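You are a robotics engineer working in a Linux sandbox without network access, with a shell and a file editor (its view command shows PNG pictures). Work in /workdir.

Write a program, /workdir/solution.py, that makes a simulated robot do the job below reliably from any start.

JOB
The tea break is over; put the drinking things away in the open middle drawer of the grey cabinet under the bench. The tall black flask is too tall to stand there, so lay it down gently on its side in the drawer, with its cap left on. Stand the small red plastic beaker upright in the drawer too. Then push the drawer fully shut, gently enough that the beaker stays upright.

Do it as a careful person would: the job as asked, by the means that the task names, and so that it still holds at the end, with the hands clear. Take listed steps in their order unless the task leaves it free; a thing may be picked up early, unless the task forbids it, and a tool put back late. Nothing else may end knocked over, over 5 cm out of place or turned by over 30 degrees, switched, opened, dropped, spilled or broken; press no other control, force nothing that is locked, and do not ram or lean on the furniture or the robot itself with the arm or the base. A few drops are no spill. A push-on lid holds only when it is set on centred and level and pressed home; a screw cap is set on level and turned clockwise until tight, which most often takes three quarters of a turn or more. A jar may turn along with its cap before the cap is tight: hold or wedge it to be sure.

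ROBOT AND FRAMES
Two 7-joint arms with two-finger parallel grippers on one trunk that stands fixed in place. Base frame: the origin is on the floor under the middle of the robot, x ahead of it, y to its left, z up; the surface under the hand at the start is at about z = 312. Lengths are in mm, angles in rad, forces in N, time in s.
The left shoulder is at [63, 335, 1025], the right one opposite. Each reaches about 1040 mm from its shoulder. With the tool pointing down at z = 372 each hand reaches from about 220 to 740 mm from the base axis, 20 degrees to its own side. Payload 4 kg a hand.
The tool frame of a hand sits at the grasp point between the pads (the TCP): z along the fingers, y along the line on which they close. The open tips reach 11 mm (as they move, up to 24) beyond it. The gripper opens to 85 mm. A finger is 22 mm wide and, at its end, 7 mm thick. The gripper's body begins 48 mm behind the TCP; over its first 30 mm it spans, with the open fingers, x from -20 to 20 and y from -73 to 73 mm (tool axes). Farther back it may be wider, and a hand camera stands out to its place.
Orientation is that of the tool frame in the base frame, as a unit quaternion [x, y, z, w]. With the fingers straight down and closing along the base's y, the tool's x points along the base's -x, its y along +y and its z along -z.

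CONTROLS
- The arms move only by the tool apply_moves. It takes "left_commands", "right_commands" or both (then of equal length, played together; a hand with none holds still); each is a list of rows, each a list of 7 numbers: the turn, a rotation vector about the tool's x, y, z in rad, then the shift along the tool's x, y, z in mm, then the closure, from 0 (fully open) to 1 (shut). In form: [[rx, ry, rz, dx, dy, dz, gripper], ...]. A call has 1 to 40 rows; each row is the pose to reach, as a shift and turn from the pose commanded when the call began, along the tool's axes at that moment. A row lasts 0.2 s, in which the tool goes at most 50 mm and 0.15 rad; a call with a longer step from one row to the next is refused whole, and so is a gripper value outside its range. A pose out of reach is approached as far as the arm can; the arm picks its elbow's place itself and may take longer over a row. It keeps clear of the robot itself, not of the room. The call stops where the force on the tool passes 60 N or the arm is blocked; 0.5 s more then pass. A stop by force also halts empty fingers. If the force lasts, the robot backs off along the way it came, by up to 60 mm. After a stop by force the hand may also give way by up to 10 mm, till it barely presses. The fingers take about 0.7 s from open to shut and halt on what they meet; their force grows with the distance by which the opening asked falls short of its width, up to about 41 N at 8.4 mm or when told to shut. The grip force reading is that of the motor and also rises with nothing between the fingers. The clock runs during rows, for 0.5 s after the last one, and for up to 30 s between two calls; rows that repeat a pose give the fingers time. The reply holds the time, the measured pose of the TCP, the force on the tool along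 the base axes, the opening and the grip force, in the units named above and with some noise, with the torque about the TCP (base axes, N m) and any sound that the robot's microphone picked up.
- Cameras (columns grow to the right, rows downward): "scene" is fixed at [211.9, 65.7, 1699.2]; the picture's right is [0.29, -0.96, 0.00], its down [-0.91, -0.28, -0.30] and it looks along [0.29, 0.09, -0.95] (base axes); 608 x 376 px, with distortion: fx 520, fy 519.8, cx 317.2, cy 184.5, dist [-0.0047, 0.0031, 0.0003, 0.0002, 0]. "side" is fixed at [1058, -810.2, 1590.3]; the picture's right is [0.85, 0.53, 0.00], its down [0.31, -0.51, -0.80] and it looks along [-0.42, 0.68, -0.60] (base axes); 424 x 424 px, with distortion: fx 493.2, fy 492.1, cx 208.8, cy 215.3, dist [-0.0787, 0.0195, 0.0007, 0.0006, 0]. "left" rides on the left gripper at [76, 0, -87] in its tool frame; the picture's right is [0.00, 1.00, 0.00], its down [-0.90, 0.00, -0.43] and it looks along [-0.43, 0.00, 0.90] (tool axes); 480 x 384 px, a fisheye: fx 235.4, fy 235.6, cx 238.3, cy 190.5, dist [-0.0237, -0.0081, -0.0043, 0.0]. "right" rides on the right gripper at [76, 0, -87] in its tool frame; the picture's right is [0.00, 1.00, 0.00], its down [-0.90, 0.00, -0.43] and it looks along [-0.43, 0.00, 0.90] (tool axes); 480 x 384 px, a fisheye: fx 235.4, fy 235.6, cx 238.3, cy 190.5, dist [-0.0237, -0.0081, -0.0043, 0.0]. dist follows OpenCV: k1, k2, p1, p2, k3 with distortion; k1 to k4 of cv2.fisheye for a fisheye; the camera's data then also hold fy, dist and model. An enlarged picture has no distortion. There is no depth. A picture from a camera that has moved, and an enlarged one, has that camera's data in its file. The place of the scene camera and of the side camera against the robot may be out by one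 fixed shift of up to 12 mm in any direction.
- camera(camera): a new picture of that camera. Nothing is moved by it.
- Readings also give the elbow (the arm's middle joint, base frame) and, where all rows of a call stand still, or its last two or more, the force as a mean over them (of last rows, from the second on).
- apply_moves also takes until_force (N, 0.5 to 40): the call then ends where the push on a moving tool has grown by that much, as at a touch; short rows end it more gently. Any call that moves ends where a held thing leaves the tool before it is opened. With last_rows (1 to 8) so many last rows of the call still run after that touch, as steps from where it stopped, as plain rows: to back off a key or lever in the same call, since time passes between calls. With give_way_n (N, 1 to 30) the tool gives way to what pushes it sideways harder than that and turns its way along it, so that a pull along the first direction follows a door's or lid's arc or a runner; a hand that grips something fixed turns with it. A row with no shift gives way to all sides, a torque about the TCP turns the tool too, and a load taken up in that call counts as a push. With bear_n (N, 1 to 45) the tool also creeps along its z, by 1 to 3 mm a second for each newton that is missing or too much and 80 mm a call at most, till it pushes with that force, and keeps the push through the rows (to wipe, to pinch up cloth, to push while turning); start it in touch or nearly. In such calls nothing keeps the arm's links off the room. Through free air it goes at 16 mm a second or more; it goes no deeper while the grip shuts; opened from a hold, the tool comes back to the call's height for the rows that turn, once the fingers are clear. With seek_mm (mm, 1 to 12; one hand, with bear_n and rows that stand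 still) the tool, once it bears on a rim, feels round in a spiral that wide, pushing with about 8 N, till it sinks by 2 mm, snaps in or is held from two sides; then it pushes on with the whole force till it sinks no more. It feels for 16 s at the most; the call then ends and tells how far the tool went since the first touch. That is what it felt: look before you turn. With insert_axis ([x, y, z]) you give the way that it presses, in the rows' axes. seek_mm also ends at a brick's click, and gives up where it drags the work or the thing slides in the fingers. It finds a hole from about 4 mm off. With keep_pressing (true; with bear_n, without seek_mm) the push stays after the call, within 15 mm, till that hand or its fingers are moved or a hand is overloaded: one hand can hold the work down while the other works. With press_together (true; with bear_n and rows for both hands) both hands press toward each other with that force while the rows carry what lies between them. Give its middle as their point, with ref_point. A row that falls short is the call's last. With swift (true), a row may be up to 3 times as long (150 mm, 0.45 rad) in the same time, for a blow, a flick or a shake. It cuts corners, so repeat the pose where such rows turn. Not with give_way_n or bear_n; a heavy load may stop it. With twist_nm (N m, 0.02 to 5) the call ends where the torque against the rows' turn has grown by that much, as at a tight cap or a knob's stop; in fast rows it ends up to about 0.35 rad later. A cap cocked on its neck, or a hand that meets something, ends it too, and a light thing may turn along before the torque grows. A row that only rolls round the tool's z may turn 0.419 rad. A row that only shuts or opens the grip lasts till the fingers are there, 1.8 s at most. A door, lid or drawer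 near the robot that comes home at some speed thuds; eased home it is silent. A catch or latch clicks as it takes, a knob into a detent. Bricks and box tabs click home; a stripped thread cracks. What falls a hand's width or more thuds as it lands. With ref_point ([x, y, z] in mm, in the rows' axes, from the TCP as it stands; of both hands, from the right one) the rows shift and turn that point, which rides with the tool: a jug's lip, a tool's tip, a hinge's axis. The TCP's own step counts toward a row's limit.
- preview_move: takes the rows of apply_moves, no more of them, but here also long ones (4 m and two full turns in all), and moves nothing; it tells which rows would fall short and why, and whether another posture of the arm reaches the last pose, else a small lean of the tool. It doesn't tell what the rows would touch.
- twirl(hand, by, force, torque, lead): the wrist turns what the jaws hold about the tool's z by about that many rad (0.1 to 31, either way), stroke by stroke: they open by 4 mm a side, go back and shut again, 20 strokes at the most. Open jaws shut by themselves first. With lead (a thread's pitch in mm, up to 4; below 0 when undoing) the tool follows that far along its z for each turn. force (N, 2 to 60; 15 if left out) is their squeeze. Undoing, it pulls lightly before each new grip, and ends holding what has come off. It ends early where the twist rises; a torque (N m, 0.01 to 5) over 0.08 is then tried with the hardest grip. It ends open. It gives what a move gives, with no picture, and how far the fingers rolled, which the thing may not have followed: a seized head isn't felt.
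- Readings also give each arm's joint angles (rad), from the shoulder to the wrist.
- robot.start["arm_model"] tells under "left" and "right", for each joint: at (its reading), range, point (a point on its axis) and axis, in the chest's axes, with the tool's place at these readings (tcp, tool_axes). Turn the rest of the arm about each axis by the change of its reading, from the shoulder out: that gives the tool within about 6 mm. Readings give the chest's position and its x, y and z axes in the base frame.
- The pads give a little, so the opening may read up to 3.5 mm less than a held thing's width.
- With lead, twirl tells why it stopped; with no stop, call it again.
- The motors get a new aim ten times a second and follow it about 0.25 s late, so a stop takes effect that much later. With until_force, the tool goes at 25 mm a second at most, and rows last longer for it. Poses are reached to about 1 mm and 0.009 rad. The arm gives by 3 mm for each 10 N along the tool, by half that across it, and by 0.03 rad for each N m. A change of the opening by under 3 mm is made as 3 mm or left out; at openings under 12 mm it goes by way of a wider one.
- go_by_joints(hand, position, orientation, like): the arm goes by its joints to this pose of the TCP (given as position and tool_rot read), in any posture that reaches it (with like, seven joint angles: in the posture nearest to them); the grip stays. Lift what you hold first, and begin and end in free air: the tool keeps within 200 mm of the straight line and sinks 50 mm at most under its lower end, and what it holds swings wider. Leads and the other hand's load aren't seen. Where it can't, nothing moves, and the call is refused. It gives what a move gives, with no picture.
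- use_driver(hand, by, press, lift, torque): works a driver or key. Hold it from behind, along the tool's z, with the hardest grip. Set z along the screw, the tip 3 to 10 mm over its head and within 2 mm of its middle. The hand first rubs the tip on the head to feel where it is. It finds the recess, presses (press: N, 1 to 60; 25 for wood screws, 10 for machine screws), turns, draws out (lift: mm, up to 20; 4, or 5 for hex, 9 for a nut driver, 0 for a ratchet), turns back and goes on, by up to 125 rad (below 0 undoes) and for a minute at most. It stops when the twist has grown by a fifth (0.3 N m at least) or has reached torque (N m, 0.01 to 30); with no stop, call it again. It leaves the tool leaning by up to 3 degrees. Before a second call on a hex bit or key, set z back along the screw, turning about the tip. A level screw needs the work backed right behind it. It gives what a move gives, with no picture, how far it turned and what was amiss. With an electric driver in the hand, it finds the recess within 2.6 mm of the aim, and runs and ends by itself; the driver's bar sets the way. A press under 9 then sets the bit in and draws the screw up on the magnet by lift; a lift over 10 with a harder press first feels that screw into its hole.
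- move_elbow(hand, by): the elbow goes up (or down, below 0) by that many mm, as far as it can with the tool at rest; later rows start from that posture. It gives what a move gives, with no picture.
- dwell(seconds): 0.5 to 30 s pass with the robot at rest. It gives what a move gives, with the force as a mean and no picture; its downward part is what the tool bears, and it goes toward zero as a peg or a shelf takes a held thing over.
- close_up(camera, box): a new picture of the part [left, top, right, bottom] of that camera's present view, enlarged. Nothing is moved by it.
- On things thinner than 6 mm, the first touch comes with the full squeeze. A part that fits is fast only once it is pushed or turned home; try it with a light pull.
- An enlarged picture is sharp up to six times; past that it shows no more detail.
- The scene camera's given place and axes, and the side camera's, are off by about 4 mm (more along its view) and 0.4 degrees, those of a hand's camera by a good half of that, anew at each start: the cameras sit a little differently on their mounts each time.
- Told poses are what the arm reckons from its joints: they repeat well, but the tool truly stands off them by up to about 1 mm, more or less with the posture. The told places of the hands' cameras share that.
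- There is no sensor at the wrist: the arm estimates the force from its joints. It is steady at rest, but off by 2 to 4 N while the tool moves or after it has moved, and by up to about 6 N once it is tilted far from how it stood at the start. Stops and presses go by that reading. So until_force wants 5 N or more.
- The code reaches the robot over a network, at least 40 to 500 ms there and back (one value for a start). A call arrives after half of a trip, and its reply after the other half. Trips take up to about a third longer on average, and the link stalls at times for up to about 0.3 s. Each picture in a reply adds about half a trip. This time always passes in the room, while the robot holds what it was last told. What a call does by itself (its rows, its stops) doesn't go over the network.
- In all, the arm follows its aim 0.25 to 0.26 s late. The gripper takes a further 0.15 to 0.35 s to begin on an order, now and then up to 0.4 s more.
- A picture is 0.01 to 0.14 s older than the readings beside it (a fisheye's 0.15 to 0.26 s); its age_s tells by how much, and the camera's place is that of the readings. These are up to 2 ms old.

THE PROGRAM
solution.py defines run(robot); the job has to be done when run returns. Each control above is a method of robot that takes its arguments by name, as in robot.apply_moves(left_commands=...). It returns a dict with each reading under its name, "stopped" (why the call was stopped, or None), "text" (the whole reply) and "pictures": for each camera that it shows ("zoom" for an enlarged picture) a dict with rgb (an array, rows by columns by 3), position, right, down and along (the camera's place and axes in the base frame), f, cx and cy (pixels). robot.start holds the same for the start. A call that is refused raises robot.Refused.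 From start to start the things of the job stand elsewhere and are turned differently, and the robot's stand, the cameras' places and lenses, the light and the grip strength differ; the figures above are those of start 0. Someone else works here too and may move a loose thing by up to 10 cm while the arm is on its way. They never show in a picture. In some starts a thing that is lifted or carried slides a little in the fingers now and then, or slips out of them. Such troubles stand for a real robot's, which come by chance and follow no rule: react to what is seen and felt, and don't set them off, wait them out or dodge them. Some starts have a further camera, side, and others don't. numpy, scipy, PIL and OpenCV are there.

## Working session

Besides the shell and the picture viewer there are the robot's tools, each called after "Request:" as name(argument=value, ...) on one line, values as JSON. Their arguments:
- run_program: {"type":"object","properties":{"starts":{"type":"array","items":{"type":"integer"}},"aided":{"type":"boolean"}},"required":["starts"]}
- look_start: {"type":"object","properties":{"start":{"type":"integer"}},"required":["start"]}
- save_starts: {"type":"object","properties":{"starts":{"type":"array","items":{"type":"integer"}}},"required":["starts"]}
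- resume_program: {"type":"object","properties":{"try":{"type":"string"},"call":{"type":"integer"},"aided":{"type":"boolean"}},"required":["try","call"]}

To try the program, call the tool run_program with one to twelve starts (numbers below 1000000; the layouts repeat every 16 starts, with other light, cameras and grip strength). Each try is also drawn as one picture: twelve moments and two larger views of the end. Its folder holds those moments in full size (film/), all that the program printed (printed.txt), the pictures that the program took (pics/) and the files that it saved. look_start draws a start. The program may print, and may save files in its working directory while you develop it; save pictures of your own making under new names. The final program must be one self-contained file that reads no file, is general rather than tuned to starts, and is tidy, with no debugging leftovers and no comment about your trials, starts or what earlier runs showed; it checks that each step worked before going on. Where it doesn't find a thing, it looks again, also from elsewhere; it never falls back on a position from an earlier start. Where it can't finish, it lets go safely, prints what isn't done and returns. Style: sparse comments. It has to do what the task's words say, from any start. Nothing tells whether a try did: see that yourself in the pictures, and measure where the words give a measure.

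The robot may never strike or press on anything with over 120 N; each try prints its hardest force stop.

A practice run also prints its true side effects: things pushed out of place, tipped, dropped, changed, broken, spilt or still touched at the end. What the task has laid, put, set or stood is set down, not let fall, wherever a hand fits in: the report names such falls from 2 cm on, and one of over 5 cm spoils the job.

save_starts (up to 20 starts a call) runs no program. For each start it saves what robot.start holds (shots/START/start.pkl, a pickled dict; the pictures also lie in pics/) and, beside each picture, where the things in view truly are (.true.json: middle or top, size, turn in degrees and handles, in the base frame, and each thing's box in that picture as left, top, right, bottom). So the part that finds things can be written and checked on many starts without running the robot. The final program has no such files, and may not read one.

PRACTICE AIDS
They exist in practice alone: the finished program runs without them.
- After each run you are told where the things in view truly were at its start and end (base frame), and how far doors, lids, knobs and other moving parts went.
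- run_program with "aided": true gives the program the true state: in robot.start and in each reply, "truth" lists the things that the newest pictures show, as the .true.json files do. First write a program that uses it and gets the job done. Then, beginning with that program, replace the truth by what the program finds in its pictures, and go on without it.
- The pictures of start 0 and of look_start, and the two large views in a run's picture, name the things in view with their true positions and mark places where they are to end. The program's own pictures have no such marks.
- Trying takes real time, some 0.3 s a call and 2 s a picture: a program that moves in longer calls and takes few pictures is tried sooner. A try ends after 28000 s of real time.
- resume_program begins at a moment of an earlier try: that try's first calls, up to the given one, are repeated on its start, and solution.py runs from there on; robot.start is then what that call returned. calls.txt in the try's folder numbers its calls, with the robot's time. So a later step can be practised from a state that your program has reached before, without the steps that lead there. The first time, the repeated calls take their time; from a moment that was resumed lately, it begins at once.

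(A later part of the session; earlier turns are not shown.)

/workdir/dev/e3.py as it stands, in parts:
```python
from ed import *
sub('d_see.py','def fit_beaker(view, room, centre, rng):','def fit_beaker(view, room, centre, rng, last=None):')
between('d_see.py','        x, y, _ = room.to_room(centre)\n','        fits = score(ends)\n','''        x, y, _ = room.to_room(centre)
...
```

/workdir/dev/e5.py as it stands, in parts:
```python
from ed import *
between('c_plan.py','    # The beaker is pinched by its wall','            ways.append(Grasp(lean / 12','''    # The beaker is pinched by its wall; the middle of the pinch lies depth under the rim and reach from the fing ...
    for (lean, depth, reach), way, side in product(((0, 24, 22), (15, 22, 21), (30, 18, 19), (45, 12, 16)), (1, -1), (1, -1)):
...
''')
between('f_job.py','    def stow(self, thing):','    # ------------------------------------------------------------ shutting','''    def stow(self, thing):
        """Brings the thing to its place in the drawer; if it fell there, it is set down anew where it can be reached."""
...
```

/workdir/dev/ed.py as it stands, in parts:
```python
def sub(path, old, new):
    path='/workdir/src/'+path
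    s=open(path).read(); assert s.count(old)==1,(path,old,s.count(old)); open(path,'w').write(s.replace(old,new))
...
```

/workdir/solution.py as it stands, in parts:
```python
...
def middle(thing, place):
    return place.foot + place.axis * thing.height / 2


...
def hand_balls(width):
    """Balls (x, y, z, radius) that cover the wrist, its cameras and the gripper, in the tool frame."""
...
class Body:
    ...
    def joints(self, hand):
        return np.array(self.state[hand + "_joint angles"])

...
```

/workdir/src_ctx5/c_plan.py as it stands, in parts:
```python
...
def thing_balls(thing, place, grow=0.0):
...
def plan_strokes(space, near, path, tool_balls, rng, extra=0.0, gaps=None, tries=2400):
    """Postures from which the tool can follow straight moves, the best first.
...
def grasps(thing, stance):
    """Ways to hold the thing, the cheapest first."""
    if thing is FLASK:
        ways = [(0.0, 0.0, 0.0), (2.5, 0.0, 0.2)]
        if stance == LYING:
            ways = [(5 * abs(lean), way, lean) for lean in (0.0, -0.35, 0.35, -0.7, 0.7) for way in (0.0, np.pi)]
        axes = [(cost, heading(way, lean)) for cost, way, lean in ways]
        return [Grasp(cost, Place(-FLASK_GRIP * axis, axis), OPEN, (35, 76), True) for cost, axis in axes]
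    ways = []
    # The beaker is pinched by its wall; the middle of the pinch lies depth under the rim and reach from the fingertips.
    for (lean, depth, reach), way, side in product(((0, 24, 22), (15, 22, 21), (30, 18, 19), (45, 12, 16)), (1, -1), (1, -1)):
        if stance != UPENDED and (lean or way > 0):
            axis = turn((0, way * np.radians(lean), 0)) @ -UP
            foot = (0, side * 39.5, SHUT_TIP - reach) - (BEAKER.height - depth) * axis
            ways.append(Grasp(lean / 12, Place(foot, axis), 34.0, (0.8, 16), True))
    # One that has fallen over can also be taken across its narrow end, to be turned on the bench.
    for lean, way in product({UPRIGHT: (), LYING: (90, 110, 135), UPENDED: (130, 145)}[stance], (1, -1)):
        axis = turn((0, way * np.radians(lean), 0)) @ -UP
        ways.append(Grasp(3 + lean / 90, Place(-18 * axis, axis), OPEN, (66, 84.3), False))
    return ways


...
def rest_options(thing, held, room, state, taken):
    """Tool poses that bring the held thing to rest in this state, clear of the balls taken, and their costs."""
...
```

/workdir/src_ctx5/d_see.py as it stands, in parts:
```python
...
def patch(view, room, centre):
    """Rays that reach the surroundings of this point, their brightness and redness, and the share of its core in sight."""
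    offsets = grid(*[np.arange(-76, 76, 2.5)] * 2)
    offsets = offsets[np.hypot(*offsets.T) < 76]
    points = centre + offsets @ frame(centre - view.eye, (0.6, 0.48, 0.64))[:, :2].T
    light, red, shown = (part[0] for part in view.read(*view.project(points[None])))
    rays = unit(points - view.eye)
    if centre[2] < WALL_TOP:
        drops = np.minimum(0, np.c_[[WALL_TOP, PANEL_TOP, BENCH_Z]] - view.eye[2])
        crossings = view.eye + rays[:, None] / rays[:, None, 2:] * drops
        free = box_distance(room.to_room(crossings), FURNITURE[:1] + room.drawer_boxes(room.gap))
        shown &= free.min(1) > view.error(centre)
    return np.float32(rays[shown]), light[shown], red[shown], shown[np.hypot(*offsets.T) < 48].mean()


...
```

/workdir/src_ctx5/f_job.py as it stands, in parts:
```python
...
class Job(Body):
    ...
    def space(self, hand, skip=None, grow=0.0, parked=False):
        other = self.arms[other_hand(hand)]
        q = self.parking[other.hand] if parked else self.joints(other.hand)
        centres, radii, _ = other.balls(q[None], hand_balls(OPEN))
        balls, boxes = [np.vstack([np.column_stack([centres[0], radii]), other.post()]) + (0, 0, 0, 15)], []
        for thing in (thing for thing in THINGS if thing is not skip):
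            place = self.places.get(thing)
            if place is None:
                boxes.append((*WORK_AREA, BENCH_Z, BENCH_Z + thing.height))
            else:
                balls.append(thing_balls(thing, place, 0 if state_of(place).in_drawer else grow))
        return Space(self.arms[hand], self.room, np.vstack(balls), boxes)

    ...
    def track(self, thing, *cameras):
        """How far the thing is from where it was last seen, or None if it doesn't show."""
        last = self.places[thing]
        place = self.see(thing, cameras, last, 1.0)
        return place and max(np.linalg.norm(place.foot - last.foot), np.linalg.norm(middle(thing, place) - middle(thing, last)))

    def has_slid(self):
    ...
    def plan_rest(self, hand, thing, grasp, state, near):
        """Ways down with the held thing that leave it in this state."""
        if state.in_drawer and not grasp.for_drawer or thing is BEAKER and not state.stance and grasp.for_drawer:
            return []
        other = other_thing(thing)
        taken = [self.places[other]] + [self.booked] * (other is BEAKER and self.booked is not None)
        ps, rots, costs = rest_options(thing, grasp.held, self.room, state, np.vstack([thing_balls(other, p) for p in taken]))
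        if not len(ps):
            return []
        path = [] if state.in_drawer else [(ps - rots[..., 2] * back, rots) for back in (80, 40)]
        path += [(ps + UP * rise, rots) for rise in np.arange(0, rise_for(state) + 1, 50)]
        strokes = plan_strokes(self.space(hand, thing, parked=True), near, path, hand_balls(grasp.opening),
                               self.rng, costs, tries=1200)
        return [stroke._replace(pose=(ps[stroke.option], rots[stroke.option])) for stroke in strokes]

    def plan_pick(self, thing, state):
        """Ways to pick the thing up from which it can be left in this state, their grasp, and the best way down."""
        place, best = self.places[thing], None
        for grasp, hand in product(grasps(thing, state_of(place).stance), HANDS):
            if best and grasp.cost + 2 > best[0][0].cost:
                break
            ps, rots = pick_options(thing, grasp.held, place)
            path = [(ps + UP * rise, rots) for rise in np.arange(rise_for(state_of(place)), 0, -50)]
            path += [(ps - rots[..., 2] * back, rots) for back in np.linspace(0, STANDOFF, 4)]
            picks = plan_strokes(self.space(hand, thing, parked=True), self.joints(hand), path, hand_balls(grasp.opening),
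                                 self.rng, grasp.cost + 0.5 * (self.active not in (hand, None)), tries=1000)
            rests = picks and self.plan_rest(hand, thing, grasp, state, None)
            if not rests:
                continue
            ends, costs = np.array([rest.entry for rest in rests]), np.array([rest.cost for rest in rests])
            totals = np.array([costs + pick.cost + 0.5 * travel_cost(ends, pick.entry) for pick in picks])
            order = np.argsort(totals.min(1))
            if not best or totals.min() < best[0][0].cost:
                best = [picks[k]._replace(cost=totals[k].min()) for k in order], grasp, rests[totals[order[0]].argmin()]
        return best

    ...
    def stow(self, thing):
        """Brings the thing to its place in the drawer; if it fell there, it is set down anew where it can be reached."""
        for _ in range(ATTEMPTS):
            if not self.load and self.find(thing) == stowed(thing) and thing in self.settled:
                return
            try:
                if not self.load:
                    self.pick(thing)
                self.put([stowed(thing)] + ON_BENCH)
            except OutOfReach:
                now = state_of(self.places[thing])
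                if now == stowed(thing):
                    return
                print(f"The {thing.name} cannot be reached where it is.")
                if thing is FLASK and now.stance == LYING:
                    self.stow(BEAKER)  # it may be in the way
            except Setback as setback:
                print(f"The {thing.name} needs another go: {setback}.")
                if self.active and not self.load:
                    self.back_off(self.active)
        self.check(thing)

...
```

```bash
cd /workdir; python - <<'E'
import sys; sys.path.insert(0,'dev')
from ed import sub
sub('c_plan.py','''    for (lean, depth, reach), way, side in product(((0, 24, 22), (15, 22, 21), (30, 18, 19), (45, 12, 16)), (1, -1), (1, -1)):
''','''    pinches = (0, 24, 22), (15, 22, 21), (30, 18, 19), (45, 12, 16)
    for (lean, depth, reach), way, side in product(pinches, (1, -1), (1, -1)):
''')
sub('d_see.py','"""Rays that reach the surroundings of this point, their brightness and redness, and the share of its core in sight."""','"""Rays that reach this point\'s surroundings, their brightness and redness, and the share of its core in sight."""')
sub('f_job.py','''        return place and max(np.linalg.norm(place.foot - last.foot), np.linalg.norm(middle(thing, place) - middle(thing, last)))
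''','''        if place is None:
            return None
        return np.linalg.norm([place.foot - last.foot, middle(thing, place) - middle(thing, last)], axis=1).max()
''')
sub('f_job.py','''        ps, rots, costs = rest_options(thing, grasp.held, self.room, state, np.vstack([thing_balls(other, p) for p in taken]))
''','''        balls = np.vstack([thing_balls(other, place) for place in taken])
        ps, rots, costs = rest_options(thing, grasp.held, self.room, state, balls)
''')
sub('f_job.py','''            picks = plan_strokes(self.space(hand, thing, parked=True), self.joints(hand), path, hand_balls(grasp.opening),
                                 self.rng, grasp.cost + 0.5 * (self.active not in (hand, None)), tries=1000)
''','''            space, cost = self.space(hand, thing, parked=True), grasp.cost + 0.5 * (self.active not in (hand, None))
            picks = plan_strokes(space, self.joints(hand), path, hand_balls(grasp.opening), self.rng, cost, tries=1000)
''')
sub('f_job.py','"""Brings the thing to its place in the drawer; if it fell there, it is set down anew where it can be reached."""','"""Brings the thing to its place in the drawer; one that fell there is set down anew, if it can be reached."""')
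E
./build.sh; awk 'length>120{print FILENAME": "FNR": "$0}' solution.py; cat src/c_plan.py | sed -n 1,250p
```

```text
1418 solution.py
# ---------------------------------------------------------------- planning

def box_distance(points, boxes):
    x, y, z = np.moveaxis(points.astype(np.float32), -1, 0).copy()
    nearest = np.full(x.shape, 1e4, np.float32)
    for x0, x1, y0, y1, z0, z1 in np.array(boxes, np.float32):
        a, b, c = np.maximum(x0 - x, x - x1), np.maximum(y0 - y, y - y1), np.maximum(z0 - z, z - z1)
        inside = np.minimum(np.maximum(np.maximum(a, b), c), 0)
        outside = np.sqrt(np.maximum(a, 0) ** 2 + np.maximum(b, 0) ** 2 + np.maximum(c, 0) ** 2)
        nearest = np.minimum(nearest, inside + outside)
    return nearest


def ball_distance(points, balls):
    square = (points ** 2).sum(-1)[..., None] - 2 * points @ balls[:, :3].T + (balls[:, :3] ** 2).sum(1)
    return (np.sqrt(np.maximum(square, 0).astype(np.float32)) - balls[:, 3].astype(np.float32)).min(-1)


def thing_balls(thing, place, grow=0.0):
    if thing is FLASK:
        spots = [place.foot + h * place.axis for h in np.linspace(20, 243, 8)]
        return np.array([[*spot, 39 + grow] for spot in spots])
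    across = frame(place.axis, (0.6, 0.48, 0.64))
    return np.array([[*(place.foot + across @ (*heading(a)[:2] * 23, h)), 26 + grow]
                     for a in np.arange(6) * np.pi / 3 for h in (18, 50)])


class Space:
    """What one arm has to keep clear of."""

    def __init__(self, arm, room, balls, boxes):
        self.arm, self.room, self.balls, self.boxes = arm, room, balls, boxes

    def clearance(self, q, tool_balls, gap=None, gripper_weight=1.0):
        centres, radii, _ = self.arm.balls(q, tool_balls)
        if self.room is None:
            free = centres[..., 2] - (BENCH_Z + FLASK.height)
            free[:, :5] += 200
        else:
            drawer = self.room.drawer_boxes(self.room.gap if gap is None else gap)
            free = box_distance(self.room.to_room(centres), FURNITURE + drawer + self.boxes)
        free = np.minimum(free, box_distance(centres, TRUNK) - 15)
        free = np.minimum(free, ball_distance(centres, self.balls))
        free[:, 5:] = np.minimum(free[:, 5:], ball_distance(centres[:, 5:], self.arm.post()) - 10)
        own = np.linalg.norm(centres[:, 11:, None] - centres[:, None, :5:2], axis=-1) - radii[:5:2]
        free[:, 11:] = np.minimum(free[:, 11:], own.min(-1))
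        free = free - radii
        free[:, :11] -= 10  # the arm's links are placed less surely than the hand
        free[:, 10:] *= np.where(tool_balls[:, 2] > -120, gripper_weight, 1)
        return free.min(1)


Stroke = namedtuple("Stroke", "cost hand option pose entry")


def plan_strokes(space, near, path, tool_balls, rng, extra=0.0, gaps=None, tries=2400):
    """Postures from which the tool can follow straight moves, the best first.

    path is a list of (positions, rotations), one row for each option; it runs
    backward, so the posture found for its last pose is where the moves begin.
    """
    arm = space.arm
    count = len(path[0][0])
    if not count:
        return []
    option = rng.permutation(np.arange(max(tries, count)) % count)
    q = (0.2, 1.0, 0, 1.4, 0, 0.5, 0) + rng.normal(size=(len(option), 7)) * (0.8, 0.4, 0.7, 0.4, 1.3, 1.0, 1.8)
    q = np.clip(q, arm.low + 0.2, arm.high - 0.2)
    cost = (np.zeros(count) + extra)[option]
    for k, (p, rot) in enumerate(path):
        last = q
        q, ok = arm.solve(q, p[option], rot[option], 4 if k else 22, 1e-4 if k else 2e-3)
        ok &= (arm.slack(q) > 0.13) & (q[:, 3] > 0.3)
        if k:
            ok &= np.abs(q - last).max(1) < 0.6
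        q, option, cost = q[ok], option[ok], cost[ok]
        if not len(q):
            return []
        free = space.clearance(q, tool_balls, gaps[k] if gaps is not None else None, 2.0)
        strain = (np.maximum(0, 1 - free / 50) ** 2 * 8 + np.maximum(0, 1 - arm.slack(q) / 0.5) ** 2 * 10
                  + np.maximum(0, 1 - q[:, 3] / 0.9) ** 2 * 10)
        ok = free > 8
        q, option, cost = q[ok], option[ok], (cost + strain / len(path))[ok]
        if not len(q):
            return []
    cost = cost + posture_cost(arm, q) + (0 if near is None else 0.3 * travel_cost(q, near))
    p, rot = path[0]
    return [Stroke(cost[i], arm.hand, option[i], (p[option[i]], rot[option[i]]), q[i]) for i in np.argsort(cost)[:200]]


def posture_cost(arm, q):
    """Favours an elbow that stands above the line from shoulder to wrist, and an untwisted upper arm."""
    points = arm.forward(q)[2]
    line = unit(points[:, 5] - points[:, 1])
    out = points[:, 3] - points[:, 1]
    out = unit(out - line * (out * line).sum(1, keepdims=True))
    return 1 - out[:, 2] + 0.1 * q[:, 2] ** 2


def travel_cost(a, b):
    return np.linalg.norm((a - b) * (1.2, 1.2, 0.9, 0.9, 0.7, 0.7, 0.45), axis=-1)


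def plan_route(space, start, goal, tool_balls, rng, carried=None):
    """Corners of a clear path in joint space, or None. carried is a thing and its place in the tool frame."""
    arm = space.arm

    def sample(corners, count):
        share = np.linspace(0, 1, count + 1)[1:, None]
        return (corners[..., :-1, None, :] + share * np.diff(corners, axis=-2)[..., None, :]).reshape(-1, 7)

    def cost(corners):
        q = sample(corners, 8)
        free = space.clearance(q, tool_balls)
        p, rot = arm.forward(q)[:2]
        strain = np.maximum(0, 1 - free / 80) ** 2 * 3 + np.maximum(0, 10 - free) * 0.5
        strain += 8 * np.maximum(0, rot[:, 2, 2])  # joint moves are refused where the wrist hangs below the fingers
        if carried:
            strain += carry_cost(space.room, *carried, p, rot)
        length = travel_cost(corners[:, 1:], corners[:, :-1])
        return (length + (length + 0.2) * strain.reshape(len(corners), -1, 8).mean(2)).sum(1)

    def clear(corners):
        ends = space.clearance(corners[[0, -1]], tool_balls)
        return space.clearance(sample(corners, 60), tool_balls).min() > min(15, ends.min() - 2)

    straight = np.linspace(start, goal, 5)
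    if cost(straight[None])[0] < 1.05 * travel_cost(start, goal) + 0.05 and clear(straight):
        return straight[[0, -1]]
    bends = np.array([(0.7, 1, 0.7), (0.7, 0, -0.7), (0.4, -0.4, 0.4)])
    for spread in (0.25, 0.5, 0.9):
        best = straight[None]
        for sigma in np.geomspace(spread, 0.03, 24 if carried else 10):
            paths = best[rng.integers(len(best), size=70)]
            noise = bends.T @ rng.normal(size=(70, 3, 7)) * sigma
            paths[:, 1:-1] = np.clip(paths[:, 1:-1] + noise, arm.low + 0.15, arm.high - 0.15)
            paths = np.concatenate([best, paths])
            best = paths[np.argsort(cost(paths))[:5]]
        if clear(best[0]):
            return best[0]
    return None


def carry_cost(room, thing, held, p, rot):
    """Favours carrying a thing top up, low, and over the bench or the drawer rather than over the floor."""
    spots = room.to_room(p + rot @ middle(thing, held))
    safe = [(BENCH_EDGE + 50, *WORK_AREA[1:], 0, 2000), (110 - room.gap, 50, -90, 90, 0, 2000)]
    return (15 * np.maximum(0, (-0.2 if thing is FLASK else 0.9) - rot[:, 2] @ held.axis)
            + np.maximum(0, box_distance(spots, safe)) / 15 + np.maximum(0, spots[:, 2] - BENCH_Z - thing.height) / 100)


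# held is the thing's place in the tool frame; the fingers should come to rest between the widths.
Grasp = namedtuple("Grasp", "cost held opening widths for_drawer")


def grasps(thing, stance):
    """Ways to hold the thing, the cheapest first."""
    if thing is FLASK:
        ways = [(0.0, 0.0, 0.0), (2.5, 0.0, 0.2)]
        if stance == LYING:
            ways = [(5 * abs(lean), way, lean) for lean in (0.0, -0.35, 0.35, -0.7, 0.7) for way in (0.0, np.pi)]
        axes = [(cost, heading(way, lean)) for cost, way, lean in ways]
        return [Grasp(cost, Place(-FLASK_GRIP * axis, axis), OPEN, (35, 76), True) for cost, axis in axes]
    ways = []
    # The beaker is pinched by its wall; the middle of the pinch lies depth under the rim and reach from the fingertips.
    pinches = (0, 24, 22), (15, 22, 21), (30, 18, 19), (45, 12, 16)
    for (lean, depth, reach), way, side in product(pinches, (1, -1), (1, -1)):
        if stance != UPENDED and (lean or way > 0):
            axis = turn((0, way * np.radians(lean), 0)) @ -UP
            foot = (0, side * 39.5, SHUT_TIP - reach) - (BEAKER.height - depth) * axis
            ways.append(Grasp(lean / 12, Place(foot, axis), 34.0, (0.8, 16), True))
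    # One that has fallen over can also be taken across its narrow end, to be turned on the bench.
    for lean, way in product({UPRIGHT: (), LYING: (90, 110, 135), UPENDED: (130, 145)}[stance], (1, -1)):
        axis = turn((0, way * np.radians(lean), 0)) @ -UP
        ways.append(Grasp(3 + lean / 90, Place(-18 * axis, axis), OPEN, (66, 84.3), False))
    return ways


def holding(held, feet, axes, hints):
    """Tool poses that bring a held thing to these places; the fingers point toward the hints as far as they can."""
    own = frame(held.axis, UP if abs(held.axis[2]) < 0.8 else (0, 1, 0))
    rots = frame(axes, hints) @ own.T
    return feet - rots @ held.foot, rots


def pick_options(thing, held, place):
    """Tool poses for a grasp; the beaker is only taken where the hand's camera looks down on it."""
    across = frame(place.axis, UP if abs(place.axis[2]) < 0.7 else (1, 0, 0))
    hints = heading(np.radians(np.arange(0, 360, 10))) @ across.T
    ps, rots = holding(held, place.foot, np.tile(place.axis, (len(hints), 1)), hints)
    ok = (thing is FLASK) | (rots[:, 2] @ unit(MOUNT - UP * STANDOFF) > 0.52)
    return ps[ok], rots[ok]


def rest_options(thing, held, room, state, taken):
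    """Tool poses that bring the held thing to rest in this state, clear of the balls taken, and their costs."""
    front = INNER_FRONT - room.gap
    if not state.in_drawer:
        xs, ys = (70, 120, 170) if state.stance else [120], np.arange(20, 341, 64)
    elif state.stance:
        xs, ys = np.linspace(front + 75, -120, 4), (-98, -80, -40, 0, 40, 80, 98)
    else:
        xs, ys = [(front - 44) / 2], (-65, -45, 45, 65)
    if state.stance:
        angles, rolls = [0], np.radians(np.arange(0, 360, 20))
    elif thing is FLASK:
        angles, rolls = (0, np.pi), (0, -0.2, 0.2)  # along the runners, so that it does not roll when the drawer moves
    else:
        angles, rolls = np.radians(np.arange(0, 360, 30)), (0, -0.4, 0.4)
    options = grid(xs, ys, angles, rolls)
    feet, axes = lay_out(thing, room, state, options[:, :2], options[:, 2])
    hints = turn(axes * options[:, 3:]) @ (room.axes[:, 0] if state.stance else -UP)
    balls = [thing_balls(thing, Place(*place)) for place in zip(feet, axes)]
    apart = np.array([(ball_distance(own[:, :3], taken) - own[:, 3]).min() for own in balls])
    costs = np.maximum(0, 50 - apart) / 10
    if state.in_drawer:
        side = np.abs(options[:, 1])
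        costs += np.abs(side - 80) / 80 if state.stance else (65 - side) / 20 + 6 * np.abs(options[:, 3])
    elif thing is BEAKER and not state.stance:
        costs += 4 * (1 + axes[:, 0])  # with its mouth toward the robot it can be pinched next
    ok = apart > 8
    return (*holding(held, feet[ok], axes[ok], hints[ok]), costs[ok]) if ok.any() else ([], [], [])


def push_options(room, rng, count=5000):
    """Spots (y, z) on the drawer's front, the tool's axes at the push's start and end, and costs."""
    y = rng.uniform(-140, 140, count)
    swing = rng.uniform(-0.7, 0.7, count)
    first_swing = swing + rng.uniform(-0.5, 0.5, count)
    dip = rng.uniform(0.4, 1.0, count)
    first_dip = rng.uniform(dip, 1.52)
    spin = turn(UP * rng.integers(8, size=(count, 1)) * np.pi / 4)
    firsts = frame(heading(room.yaw + first_swing, first_dip), UP) @ spin
    lasts = frame(heading(room.yaw + swing, dip), UP) @ spin
    costs = np.abs(y) / 200 + np.abs(swing) + np.abs(swing - first_swing) + 0.5 * (first_dip - dip)
    return np.column_stack([y, np.full(count, PUSH_Z)]), firsts, lasts, costs + 0.5 * np.abs(spin[:, 0, 1])


def push_pose(room, spot, first, last, gap):
    """Tool poses with the shut fingertips at the front of a drawer that is out by gap."""
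    share = np.clip(1 - gap / room.gap, 0, 1)
    rot = first @ turn(share * rotvec(first.transpose(0, 2, 1) @ last))
    tips = room.to_base(np.column_stack([np.full(len(spot), -gap), spot]))
    corners = np.array(list(product((-11, 11), (-7, 7), (0,)))) @ rot.transpose(0, 2, 1)
    ahead = (corners @ room.axes[:, 0]).max(1)
    return tips - ahead[:, None] * room.axes[:, 0] - SHUT_TIP * rot[..., 2], rot
```

Request:
run_program(starts=[112,113,114,115,116,117,118,119,120,121,122,123])

```text
start 112: the program ran to its end; ended at 340 s after 163 calls; force stops 0; side effects: none; picture: runs/028_start112/film.png
truly, at the start (base frame, mm): black flask middle [491.0, 274.0, 911.0], turned -171.0 degrees; middle grey cabinet drawer inside top [568.0, -26.0, 312.0], turned -45.0 degrees; red beaker middle [668.0, 242.0, 814.0], turned 37.0 degrees; middle grey cabinet drawer middle [522.0, -72.0, 348.0], slid to 400.0 (shut 0.0, open 455.0); flask cap middle [491.0, 274.0, 1035.0], turned -171.0 degrees
truly, at the end (base frame, mm): black flask middle [848.0, 159.0, 346.0], turned 135.0 degrees; red beaker middle [726.0, 243.0, 346.0], turned -25.0 degrees; middle grey cabinet drawer middle [805.0, 211.0, 348.0], slid to -0.0 (shut 0.0, open 455.0); top grey cabinet drawer middle [808.0, 214.0, 503.0], slid to 0.0 (shut 0.0, open 455.0); ribbed case lid middle [484.0, 723.0, 869.0], turned 45.0 degrees; card case middle [484.0, 723.0, 866.0], turned 45.0 degrees; ribbed case lid middle [483.0, 725.0, 844.0], turned 49.0 degrees; card case middle [483.0, 725.0, 841.0], turned 49.0 degrees; ribbed case lid middle [486.0, 726.0, 819.0], turned 45.0 degrees
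truly, parts that move: middle grey cabinet drawer slides from 0 (shut) to 455 (open) mm: 400 at the start, 0 to 400 on the way, -0 at the end; top grey cabinet drawer slides from 0 (shut) to 455 (open) mm: 0 at the start, 0 to 0 on the way, 0 at the end; bottom grey cabinet drawer slides from 0 (shut) to 455 (open) mm: 0 at the start, 0 to 0 on the way, 0 at the end
The flask and the beaker are in the drawer, and the drawer is shut.

start 113: the program ran to its end; ended at 349 s after 154 calls; force stops 0; side effects: none; picture: runs/028_start113/film.png
truly, at the start (base frame, mm): black flask middle [605.0, 166.0, 911.0], turned 78.0 degrees; middle grey cabinet drawer inside top [568.0, -26.0, 312.0], turned -45.0 degrees; red beaker middle [726.0, 314.0, 814.0], turned -155.0 degrees; middle grey cabinet drawer middle [522.0, -71.0, 348.0], slid to 400.0 (shut 0.0, open 455.0); flask cap middle [605.0, 166.0, 1035.0], turned 78.0 degrees
truly, at the end (base frame, mm): black flask middle [843.0, 160.0, 346.0], turned -45.0 degrees; red beaker middle [722.0, 243.0, 346.0], turned 112.0 degrees; middle grey cabinet drawer middle [805.0, 212.0, 348.0], slid to -0.0 (shut 0.0, open 455.0); top grey cabinet drawer middle [808.0, 214.0, 503.0], slid to 0.0 (shut 0.0, open 455.0); ribbed case lid middle [484.0, 723.0, 869.0], turned 45.0 degrees; card case middle [484.0, 723.0, 866.0], turned 45.0 degrees; ribbed case lid middle [482.0, 725.0, 844.0], turned 49.0 degrees; card case middle [482.0, 725.0, 841.0], turned 49.0 degrees; ribbed case lid middle [486.0, 726.0, 819.0], turned 45.0 degrees
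truly, parts that move: middle grey cabinet drawer slides from 0 (shut) to 455 (open) mm: 400 at the start, 0 to 400 on the way, -0 at the end; top grey cabinet drawer slides from 0 (shut) to 455 (open) mm: 0 at the start, 0 to 0 on the way, 0 at the end; bottom grey cabinet drawer slides from 0 (shut) to 455 (open) mm: 0 at the start, 0 to 0 on the way, 0 at the end
The flask and the beaker are in the drawer, and the drawer is shut.

start 114: the program ran to its end; ended at 383 s after 178 calls; force stops 0; side effects: none; picture: runs/028_start114/film.png
truly, at the start (base frame, mm): black flask middle [529.0, 307.0, 911.0], turned -123.0 degrees; middle grey cabinet drawer inside top [603.0, -62.0, 312.0], turned -45.0 degrees; red beaker middle [801.0, 210.0, 814.0], turned -89.0 degrees; middle grey cabinet drawer middle [558.0, -107.0, 348.0], slid to 400.0 (shut 0.0, open 455.0); flask cap middle [529.0, 307.0, 1035.0], turned -123.0 degrees
truly, at the end (base frame, mm): black flask middle [884.0, 128.0, 346.0], turned 135.0 degrees; red beaker middle [847.0, 291.0, 346.0], turned -17.0 degrees; middle grey cabinet drawer middle [841.0, 176.0, 348.0], slid to -0.0 (shut 0.0, open 455.0); top grey cabinet drawer middle [843.0, 179.0, 503.0], slid to 0.0 (shut 0.0, open 455.0); ribbed case lid middle [520.0, 687.0, 869.0], turned 45.0 degrees; card case middle [520.0, 687.0, 866.0], turned 45.0 degrees; ribbed case lid middle [518.0, 690.0, 844.0], turned 49.0 degrees; card case middle [518.0, 690.0, 841.0], turned 49.0 degrees; ribbed case lid middle [471.0, 778.0, 844.0], turned 37.0 degrees
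truly, parts that move: middle grey cabinet drawer slides from 0 (shut) to 455 (open) mm: 400 at the start, 0 to 400 on the way, -0 at the end; top grey cabinet drawer slides from 0 (shut) to 455 (open) mm: 0 at the start, 0 to 0 on the way, 0 at the end; bottom grey cabinet drawer slides from 0 (shut) to 455 (open) mm: 0 at the start, 0 to 0 on the way, 0 at the end
The beaker needs another go: it slipped out of the fingers.
The flask and the beaker are in the drawer, and the drawer is shut.

start 115: the program ran to its end; ended at 359 s after 149 calls; force stops 0; side effects: none; picture: runs/028_start115/film.png
truly, at the start (base frame, mm): black flask middle [707.0, 235.0, 911.0], turned 13.0 degrees; middle grey cabinet drawer inside top [639.0, -26.0, 312.0], turned -45.0 degrees; red beaker middle [643.0, 401.0, 814.0], turned 145.0 degrees; middle grey cabinet drawer middle [593.0, -71.0, 348.0], slid to 400.0 (shut 0.0, open 455.0); flask cap middle [707.0, 235.0, 1035.0], turned 13.0 degrees
truly, at the end (base frame, mm): black flask middle [930.0, 152.0, 346.0], turned -44.0 degrees; red beaker middle [797.0, 243.0, 346.0], turned 101.0 degrees; middle grey cabinet drawer middle [876.0, 212.0, 348.0], slid to -0.0 (shut 0.0, open 455.0); top grey cabinet drawer middle [879.0, 214.0, 503.0], slid to 0.0 (shut 0.0, open 455.0); ribbed case lid middle [555.0, 723.0, 869.0], turned 45.0 degrees; ribbed case lid middle [553.0, 725.0, 844.0], turned 49.0 degrees; ribbed case lid middle [506.0, 814.0, 844.0], turned 37.0 degrees
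truly, parts that move: middle grey cabinet drawer slides from 0 (shut) to 455 (open) mm: 400 at the start, 0 to 400 on the way, -0 at the end; top grey cabinet drawer slides from 0 (shut) to 455 (open) mm: 0 at the start, 0 to 0 on the way, 0 at the end; bottom grey cabinet drawer slides from 0 (shut) to 455 (open) mm: 0 at the start, 0 to 0 on the way, 0 at the end
The flask and the beaker are in the drawer, and the drawer is shut.

start 116: the program ran to its end; ended at 341 s after 159 calls; force stops 0; side effects: none; picture: runs/028_start116/film.png
truly, at the start (base frame, mm): black flask middle [544.0, 247.0, 911.0], turned 6.0 degrees; middle grey cabinet drawer inside top [603.0, -62.0, 312.0], turned -45.0 degrees; red beaker middle [681.0, 213.0, 814.0], turned -132.0 degrees; middle grey cabinet drawer middle [558.0, -107.0, 348.0], slid to 400.0 (shut 0.0, open 455.0); flask cap middle [544.0, 247.0, 1035.0], turned 6.0 degrees; ribbed case lid middle [621.0, 635.0, 844.0], turned 63.0 degrees; ribbed case lid middle [520.0, 687.0, 869.0], turned 45.0 degrees; card case middle [621.0, 635.0, 841.0], turned 63.0 degrees; card case middle [520.0, 687.0, 866.0], turned 45.0 degrees; ribbed case lid middle [745.0, 503.0, 791.0], turned -48.0 degrees; ribbed case lid middle [621.0, 639.0, 819.0], turned 59.0 degrees; ribbed case lid middle [518.0, 690.0, 844.0], turned 49.0 degrees
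truly, at the end (base frame, mm): black flask middle [881.0, 102.0, 346.0], turned -45.0 degrees; red beaker middle [760.0, 209.0, 346.0], turned 174.0 degrees; middle grey cabinet drawer middle [841.0, 176.0, 348.0], slid to -0.0 (shut 0.0, open 455.0); top grey cabinet drawer middle [843.0, 179.0, 503.0], slid to 0.0 (shut 0.0, open 455.0); ribbed case lid middle [520.0, 687.0, 869.0], turned 45.0 degrees; card case middle [520.0, 687.0, 866.0], turned 45.0 degrees; ribbed case lid middle [518.0, 690.0, 844.0], turned 49.0 degrees; card case middle [518.0, 690.0, 841.0], turned 49.0 degrees; ribbed case lid middle [471.0, 778.0, 844.0], turned 37.0 degrees
truly, parts that move: middle grey cabinet drawer slides from 0 (shut) to 455 (open) mm: 400 at the start, 0 to 400 on the way, -0 at the end; top grey cabinet drawer slides from 0 (shut) to 455 (open) mm: 0 at the start, 0 to 0 on the way, 0 at the end; bottom grey cabinet drawer slides from 0 (shut) to 455 (open) mm: 0 at the start, 0 to 0 on the way, 0 at the end
The flask needs another go: it slid in the fingers.
The flask and the beaker are in the drawer, and the drawer is shut.

start 117: the program ran to its end; ended at 324 s after 151 calls; force stops 0; side effects: none; picture: runs/028_start117/film.png
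truly, at the start (base frame, mm): black flask middle [633.0, 324.0, 911.0], turned 157.0 degrees; middle grey cabinet drawer inside top [674.0, -61.0, 312.0], turned -45.0 degrees; red beaker middle [682.0, 141.0, 814.0], turned 135.0 degrees; middle grey cabinet drawer middle [628.0, -107.0, 348.0], slid to 400.0 (shut 0.0, open 455.0); ribbed case lid middle [404.0, 806.0, 791.0], turned -39.0 degrees; ribbed case lid middle [590.0, 688.0, 869.0], turned 45.0 degrees; card case middle [590.0, 688.0, 866.0], turned 45.0 degrees; ribbed case lid middle [541.0, 778.0, 844.0], turned 37.0 degrees; ribbed case lid middle [588.0, 690.0, 844.0], turned 49.0 degrees; card case middle [588.0, 690.0, 841.0], turned 49.0 degrees; ribbed case lid middle [544.0, 778.0, 819.0], turned 39.0 degrees; ribbed case lid middle [592.0, 691.0, 819.0], turned 45.0 degrees; card case middle [592.0, 691.0, 816.0], turned 45.0 degrees; ribbed case lid middle [545.0, 780.0, 794.0], turned 38.0 degrees; ribbed case lid middle [591.0, 690.0, 794.0], turned 48.0 degrees; card case middle [591.0, 690.0, 791.0], turned 48.0 degrees
truly, at the end (base frame, mm): black flask middle [952.0, 126.0, 346.0], turned 135.0 degrees; red beaker middle [832.0, 208.0, 346.0], turned 136.0 degrees; middle grey cabinet drawer middle [911.0, 176.0, 348.0], slid to -0.0 (shut 0.0, open 455.0); top grey cabinet drawer middle [914.0, 179.0, 503.0], slid to 0.0 (shut 0.0, open 455.0); ribbed case lid middle [590.0, 688.0, 869.0], turned 45.0 degrees
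truly, parts that move: middle grey cabinet drawer slides from 0 (shut) to 455 (open) mm: 400 at the start, 0 to 400 on the way, -0 at the end; top grey cabinet drawer slides from 0 (shut) to 455 (open) mm: 0 at the start, 0 to 0 on the way, 0 at the end; bottom grey cabinet drawer slides from 0 (shut) to 455 (open) mm: 0 at the start, 0 to 0 on the way, 0 at the end
The flask and the beaker are in the drawer, and the drawer is shut.

start 118: the program ran to its end; ended at 400 s after 171 calls; force stops 0; side effects: none; picture: runs/028_start118/film.png
truly, at the start (base frame, mm): black flask middle [455.0, 372.0, 911.0], turned -143.0 degrees; middle grey cabinet drawer inside top [639.0, -26.0, 312.0], turned -45.0 degrees; red beaker middle [693.0, 314.0, 814.0], turned 121.0 degrees; middle grey cabinet drawer middle [593.0, -71.0, 348.0], slid to 400.0 (shut 0.0, open 455.0); flask cap middle [455.0, 372.0, 1035.0], turned -143.0 degrees
truly, at the end (base frame, mm): black flask middle [919.0, 162.0, 346.0], turned 135.0 degrees; red beaker middle [755.0, 205.0, 346.0], turned 77.0 degrees; middle grey cabinet drawer middle [876.0, 212.0, 348.0], slid to -0.0 (shut 0.0, open 455.0); top grey cabinet drawer middle [879.0, 214.0, 503.0], slid to 0.0 (shut 0.0, open 455.0); ribbed case lid middle [555.0, 723.0, 869.0], turned 45.0 degrees; card case middle [555.0, 723.0, 866.0], turned 45.0 degrees; ribbed case lid middle [553.0, 725.0, 844.0], turned 49.0 degrees; ribbed case lid middle [506.0, 814.0, 844.0], turned 37.0 degrees
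truly, parts that move: middle grey cabinet drawer slides from 0 (shut) to 455 (open) mm: 400 at the start, 0 to 400 on the way, -0 at the end; top grey cabinet drawer slides from 0 (shut) to 455 (open) mm: 0 at the start, 0 to 0 on the way, 0 at the end; bottom grey cabinet drawer slides from 0 (shut) to 455 (open) mm: 0 at the start, 0 to 0 on the way, 0 at the end
The beaker needs another go: it is not where it was.
The flask and the beaker are in the drawer, and the drawer is shut.

start 119: the program ran to its end; ended at 308 s after 147 calls; force stops 0; side effects: none; picture: runs/028_start119/film.png
truly, at the start (base frame, mm): black flask middle [455.0, 336.0, 911.0], turned 167.0 degrees; middle grey cabinet drawer inside top [639.0, -97.0, 312.0], turned -45.0 degrees; red beaker middle [725.0, 210.0, 814.0], turned 142.0 degrees; middle grey cabinet drawer middle [593.0, -142.0, 348.0], slid to 400.0 (shut 0.0, open 455.0); flask cap middle [455.0, 336.0, 1035.0], turned 167.0 degrees
truly, at the end (base frame, mm): black flask middle [924.0, 79.0, 346.0], turned 135.0 degrees; red beaker middle [793.0, 174.0, 346.0], turned 52.0 degrees; middle grey cabinet drawer middle [876.0, 141.0, 348.0], slid to -0.0 (shut 0.0, open 455.0); top grey cabinet drawer middle [879.0, 144.0, 503.0], slid to 0.0 (shut 0.0, open 455.0); ribbed case lid middle [555.0, 652.0, 869.0], turned 45.0 degrees; card case middle [555.0, 652.0, 866.0], turned 45.0 degrees; ribbed case lid middle [553.0, 654.0, 844.0], turned 49.0 degrees; ribbed case lid middle [506.0, 743.0, 844.0], turned 37.0 degrees
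truly, parts that move: middle grey cabinet drawer slides from 0 (shut) to 455 (open) mm: 400 at the start, 0 to 400 on the way, -0 at the end; top grey cabinet drawer slides from 0 (shut) to 455 (open) mm: 0 at the start, 0 to 0 on the way, 0 at the end; bottom grey cabinet drawer slides from 0 (shut) to 455 (open) mm: 0 at the start, 0 to 0 on the way, 0 at the end
The flask and the beaker are in the drawer, and the drawer is shut.

start 120: the program ran to its end; ended at 308 s after 149 calls; force stops 0; side effects: none; picture: runs/028_start120/film.png
truly, at the start (base frame, mm): black flask middle [499.0, 270.0, 911.0], turned 30.0 degrees; middle grey cabinet drawer inside top [674.0, -132.0, 312.0], turned -45.0 degrees; red beaker middle [735.0, 106.0, 814.0], turned -15.0 degrees; middle grey cabinet drawer middle [629.0, -177.0, 348.0], slid to 400.0 (shut 0.0, open 455.0); flask cap middle [499.0, 270.0, 1035.0], turned 30.0 degrees
truly, at the end (base frame, mm): black flask middle [949.0, 53.0, 346.0], turned -45.0 degrees; red beaker middle [794.0, 95.0, 346.0], turned -32.0 degrees; middle grey cabinet drawer middle [911.0, 106.0, 348.0], slid to -0.0 (shut 0.0, open 455.0); top grey cabinet drawer middle [914.0, 108.0, 503.0], slid to 0.0 (shut 0.0, open 455.0); ribbed case lid middle [590.0, 617.0, 869.0], turned 45.0 degrees; card case middle [590.0, 617.0, 866.0], turned 45.0 degrees
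truly, parts that move: middle grey cabinet drawer slides from 0 (shut) to 455 (open) mm: 400 at the start, 0 to 400 on the way, -0 at the end; top grey cabinet drawer slides from 0 (shut) to 455 (open) mm: 0 at the start, 0 to 0 on the way, 0 at the end; bottom grey cabinet drawer slides from 0 (shut) to 455 (open) mm: 0 at the start, 0 to 0 on the way, 0 at the end
The flask and the beaker are in the drawer, and the drawer is shut.

start 121: the program ran to its end; ended at 352 s after 147 calls; force stops 0; side effects: none; picture: runs/028_start121/film.png
truly, at the start (base frame, mm): black flask middle [441.0, 393.0, 911.0], turned -118.0 degrees; middle grey cabinet drawer inside top [603.0, -61.0, 312.0], turned -45.0 degrees; red beaker middle [695.0, 224.0, 814.0], turned -78.0 degrees; middle grey cabinet drawer middle [558.0, -107.0, 348.0], slid to 400.0 (shut 0.0, open 455.0); flask cap middle [441.0, 393.0, 1035.0], turned -118.0 degrees
truly, at the end (base frame, mm): black flask middle [856.0, 152.0, 346.0], turned 135.0 degrees; red beaker middle [746.0, 218.0, 346.0], turned -77.0 degrees; middle grey cabinet drawer middle [840.0, 176.0, 348.0], slid to -0.0 (shut 0.0, open 455.0); top grey cabinet drawer middle [843.0, 179.0, 503.0], slid to 0.0 (shut 0.0, open 455.0); ribbed case lid middle [519.0, 688.0, 869.0], turned 45.0 degrees; card case middle [519.0, 688.0, 866.0], turned 45.0 degrees
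truly, parts that move: middle grey cabinet drawer slides from 0 (shut) to 455 (open) mm: 400 at the start, 0 to 400 on the way, -0 at the end; top grey cabinet drawer slides from 0 (shut) to 455 (open) mm: 0 at the start, 0 to 0 on the way, 0 at the end; bottom grey cabinet drawer slides from 0 (shut) to 455 (open) mm: 0 at the start, 0 to 0 on the way, 0 at the end
The flask and the beaker are in the drawer, and the drawer is shut.

start 122: the program ran to its end; ended at 329 s after 153 calls; force stops 0; side effects: none; picture: runs/028_start122/film.png
truly, at the start (base frame, mm): black flask middle [499.0, 252.0, 911.0], turned -12.0 degrees; middle grey cabinet drawer inside top [639.0, -97.0, 312.0], turned -45.0 degrees; red beaker middle [664.0, 379.0, 814.0], turned 92.0 degrees; middle grey cabinet drawer middle [593.0, -142.0, 348.0], slid to 400.0 (shut 0.0, open 455.0); flask cap middle [499.0, 252.0, 1035.0], turned -12.0 degrees; ribbed case lid middle [555.0, 652.0, 869.0], turned 45.0 degrees; ribbed case lid middle [656.0, 600.0, 844.0], turned 63.0 degrees; card case middle [555.0, 652.0, 866.0], turned 45.0 degrees; ribbed case lid middle [553.0, 654.0, 844.0], turned 49.0 degrees; card case middle [656.0, 600.0, 841.0], turned 63.0 degrees
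truly, at the end (base frame, mm): black flask middle [912.0, 99.0, 346.0], turned -45.0 degrees; red beaker middle [836.0, 218.0, 346.0], turned 59.0 degrees; middle grey cabinet drawer middle [876.0, 141.0, 348.0], slid to -0.0 (shut 0.0, open 455.0); top grey cabinet drawer middle [879.0, 144.0, 503.0], slid to 0.0 (shut 0.0, open 455.0); ribbed case lid middle [555.0, 652.0, 869.0], turned 45.0 degrees; card case middle [555.0, 652.0, 866.0], turned 45.0 degrees; ribbed case lid middle [553.0, 654.0, 844.0], turned 49.0 degrees; ribbed case lid middle [506.0, 743.0, 844.0], turned 37.0 degrees
truly, parts that move: middle grey cabinet drawer slides from 0 (shut) to 455 (open) mm: 400 at the start, 0 to 400 on the way, -0 at the end; top grey cabinet drawer slides from 0 (shut) to 455 (open) mm: 0 at the start, 0 to 0 on the way, 0 at the end; bottom grey cabinet drawer slides from 0 (shut) to 455 (open) mm: 0 at the start, 0 to 0 on the way, 0 at the end
The flask and the beaker are in the drawer, and the drawer is shut.

start 123: the program ran to its end; ended at 307 s after 146 calls; force stops 0; side effects: none; picture: runs/028_start123/film.png
truly, at the start (base frame, mm): black flask middle [897.0, 1.0, 911.0], turned -29.0 degrees; middle grey cabinet drawer inside top [504.0, -179.0, 312.0], turned -135.0 degrees; red beaker middle [817.0, -154.0, 814.0], turned -83.0 degrees; middle grey cabinet drawer middle [459.0, -133.0, 348.0], slid to 400.0 (shut 0.0, open 455.0); finished case crate middle [474.0, -587.0, 865.0], turned -135.0 degrees; ribbed case lid middle [593.0, -545.0, 831.0], turned -43.0 degrees; card case middle [593.0, -545.0, 828.0], turned -43.0 degrees; ribbed case lid middle [594.0, -544.0, 806.0], turned -45.0 degrees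; ribbed case lid middle [528.0, -611.0, 806.0], turned -42.0 degrees; card case middle [528.0, -611.0, 803.0], turned -42.0 degrees
truly, at the end (base frame, mm): black flask middle [692.0, -462.0, 346.0], turned -135.0 degrees; red beaker middle [858.0, -418.0, 346.0], turned -99.0 degrees; middle grey cabinet drawer middle [742.0, -416.0, 348.0], slid to -0.0 (shut 0.0, open 455.0); top grey cabinet drawer middle [744.0, -419.0, 503.0], slid to 0.0 (shut 0.0, open 455.0)
truly, parts that move: middle grey cabinet drawer slides from 0 (shut) to 455 (open) mm: 400 at the start, 0 to 400 on the way, -0 at the end; top grey cabinet drawer slides from 0 (shut) to 455 (open) mm: 0 at the start, 0 to 0 on the way, 0 at the end; bottom grey cabinet drawer slides from 0 (shut) to 455 (open) mm: 0 at the start, 0 to 0 on the way, 0 at the end
The flask and the beaker are in the drawer, and the drawer is shut.
```

View /workdir/runs/028_start114/film.png

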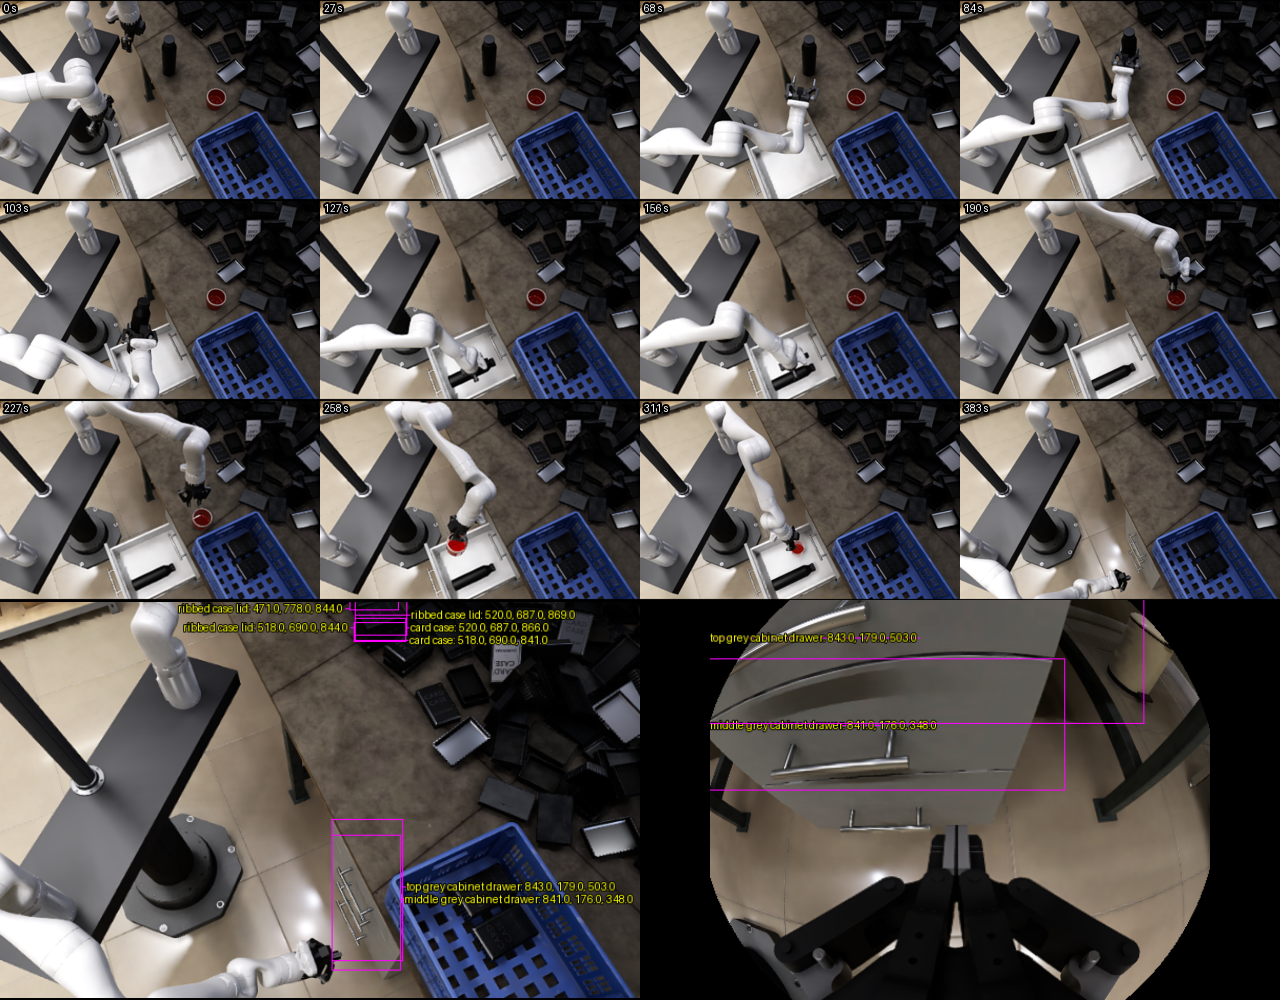

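```bash
cd /workdir; ls runs/028_start114 runs/028_start114/film; cat runs/028_start114/printed.txt; cut -c1-170 runs/028_start114/calls.txt | sed -n 70,150p
```

```text
runs/028_start114:
calls.txt
film
film.png
pics
printed.txt
solution.py

runs/028_start114/film:
00_0s.png
01_27s.png
02_68s.png
03_84s.png
04_103s.png
05_127s.png
06_156s.png
07_190s.png
08_227s.png
09_258s.png
10_311s.png
11_383s.png
The beaker needs another go: it slipped out of the fingers.
The flask and the beaker are in the drawer, and the drawer is shut.
70 145.2 s apply_moves
71 145.3 s camera
72 145.7 s camera
73 146.0 s camera
74 146.3 s camera
75 156.4 s close_up
76 157.2 s close_up
77 158.1 s close_up
78 158.9 s close_up
79 159.7 s close_up
80 167.2 s go_by_joints
81 169.3 s go_by_joints
82 171.6 s go_by_joints
83 173.7 s go_by_joints
84 175.8 s go_by_joints
85 177.7 s apply_moves
86 180.0 s go_by_joints
87 182.5 s go_by_joints
88 182.7 s camera
89 183.0 s close_up
90 183.8 s camera
91 184.1 s camera
92 189.1 s apply_moves
93 189.3 s camera
94 189.6 s close_up
95 190.3 s camera
96 190.7 s camera
97 195.5 s apply_moves
98 195.7 s camera
99 196.0 s close_up
100 198.3 s apply_moves
101 200.2 s apply_moves
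102 200.3 s camera
103 200.7 s camera
104 201.0 s camera
105 210.5 s apply_moves
106 213.1 s apply_moves
107 213.2 s camera
108 213.6 s camera
109 213.9 s camera
110 214.2 s camera
111 214.6 s close_up
112 215.3 s close_up
113 219.4 s apply_moves
114 223.1 s go_by_joints
115 226.7 s go_by_joints
116 226.9 s camera
117 227.2 s close_up
118 228.1 s camera
119 228.4 s camera
120 233.8 s apply_moves
121 234.0 s camera
122 234.3 s close_up
123 235.1 s camera
124 235.4 s camera
125 239.6 s apply_moves
126 239.8 s camera
127 240.1 s close_up
128 242.5 s apply_moves
129 244.4 s apply_moves
130 244.6 s camera
131 244.9 s camera
132 245.2 s camera
133 254.5 s apply_moves
134 257.6 s apply_moves
135 258.9 s go_by_joints
136 262.6 s apply_moves
137 263.8 s go_by_joints
138 267.9 s apply_moves
139 269.1 s go_by_joints
140 273.1 s apply_moves
141 274.3 s go_by_joints
142 277.4 s apply_moves
143 280.6 s apply_moves
144 282.1 s go_by_joints
145 282.3 s camera
146 282.6 s camera
147 282.9 s camera
148 289.0 s apply_moves
149 294.5 s apply_moves
150 299.6 s apply_moves
```

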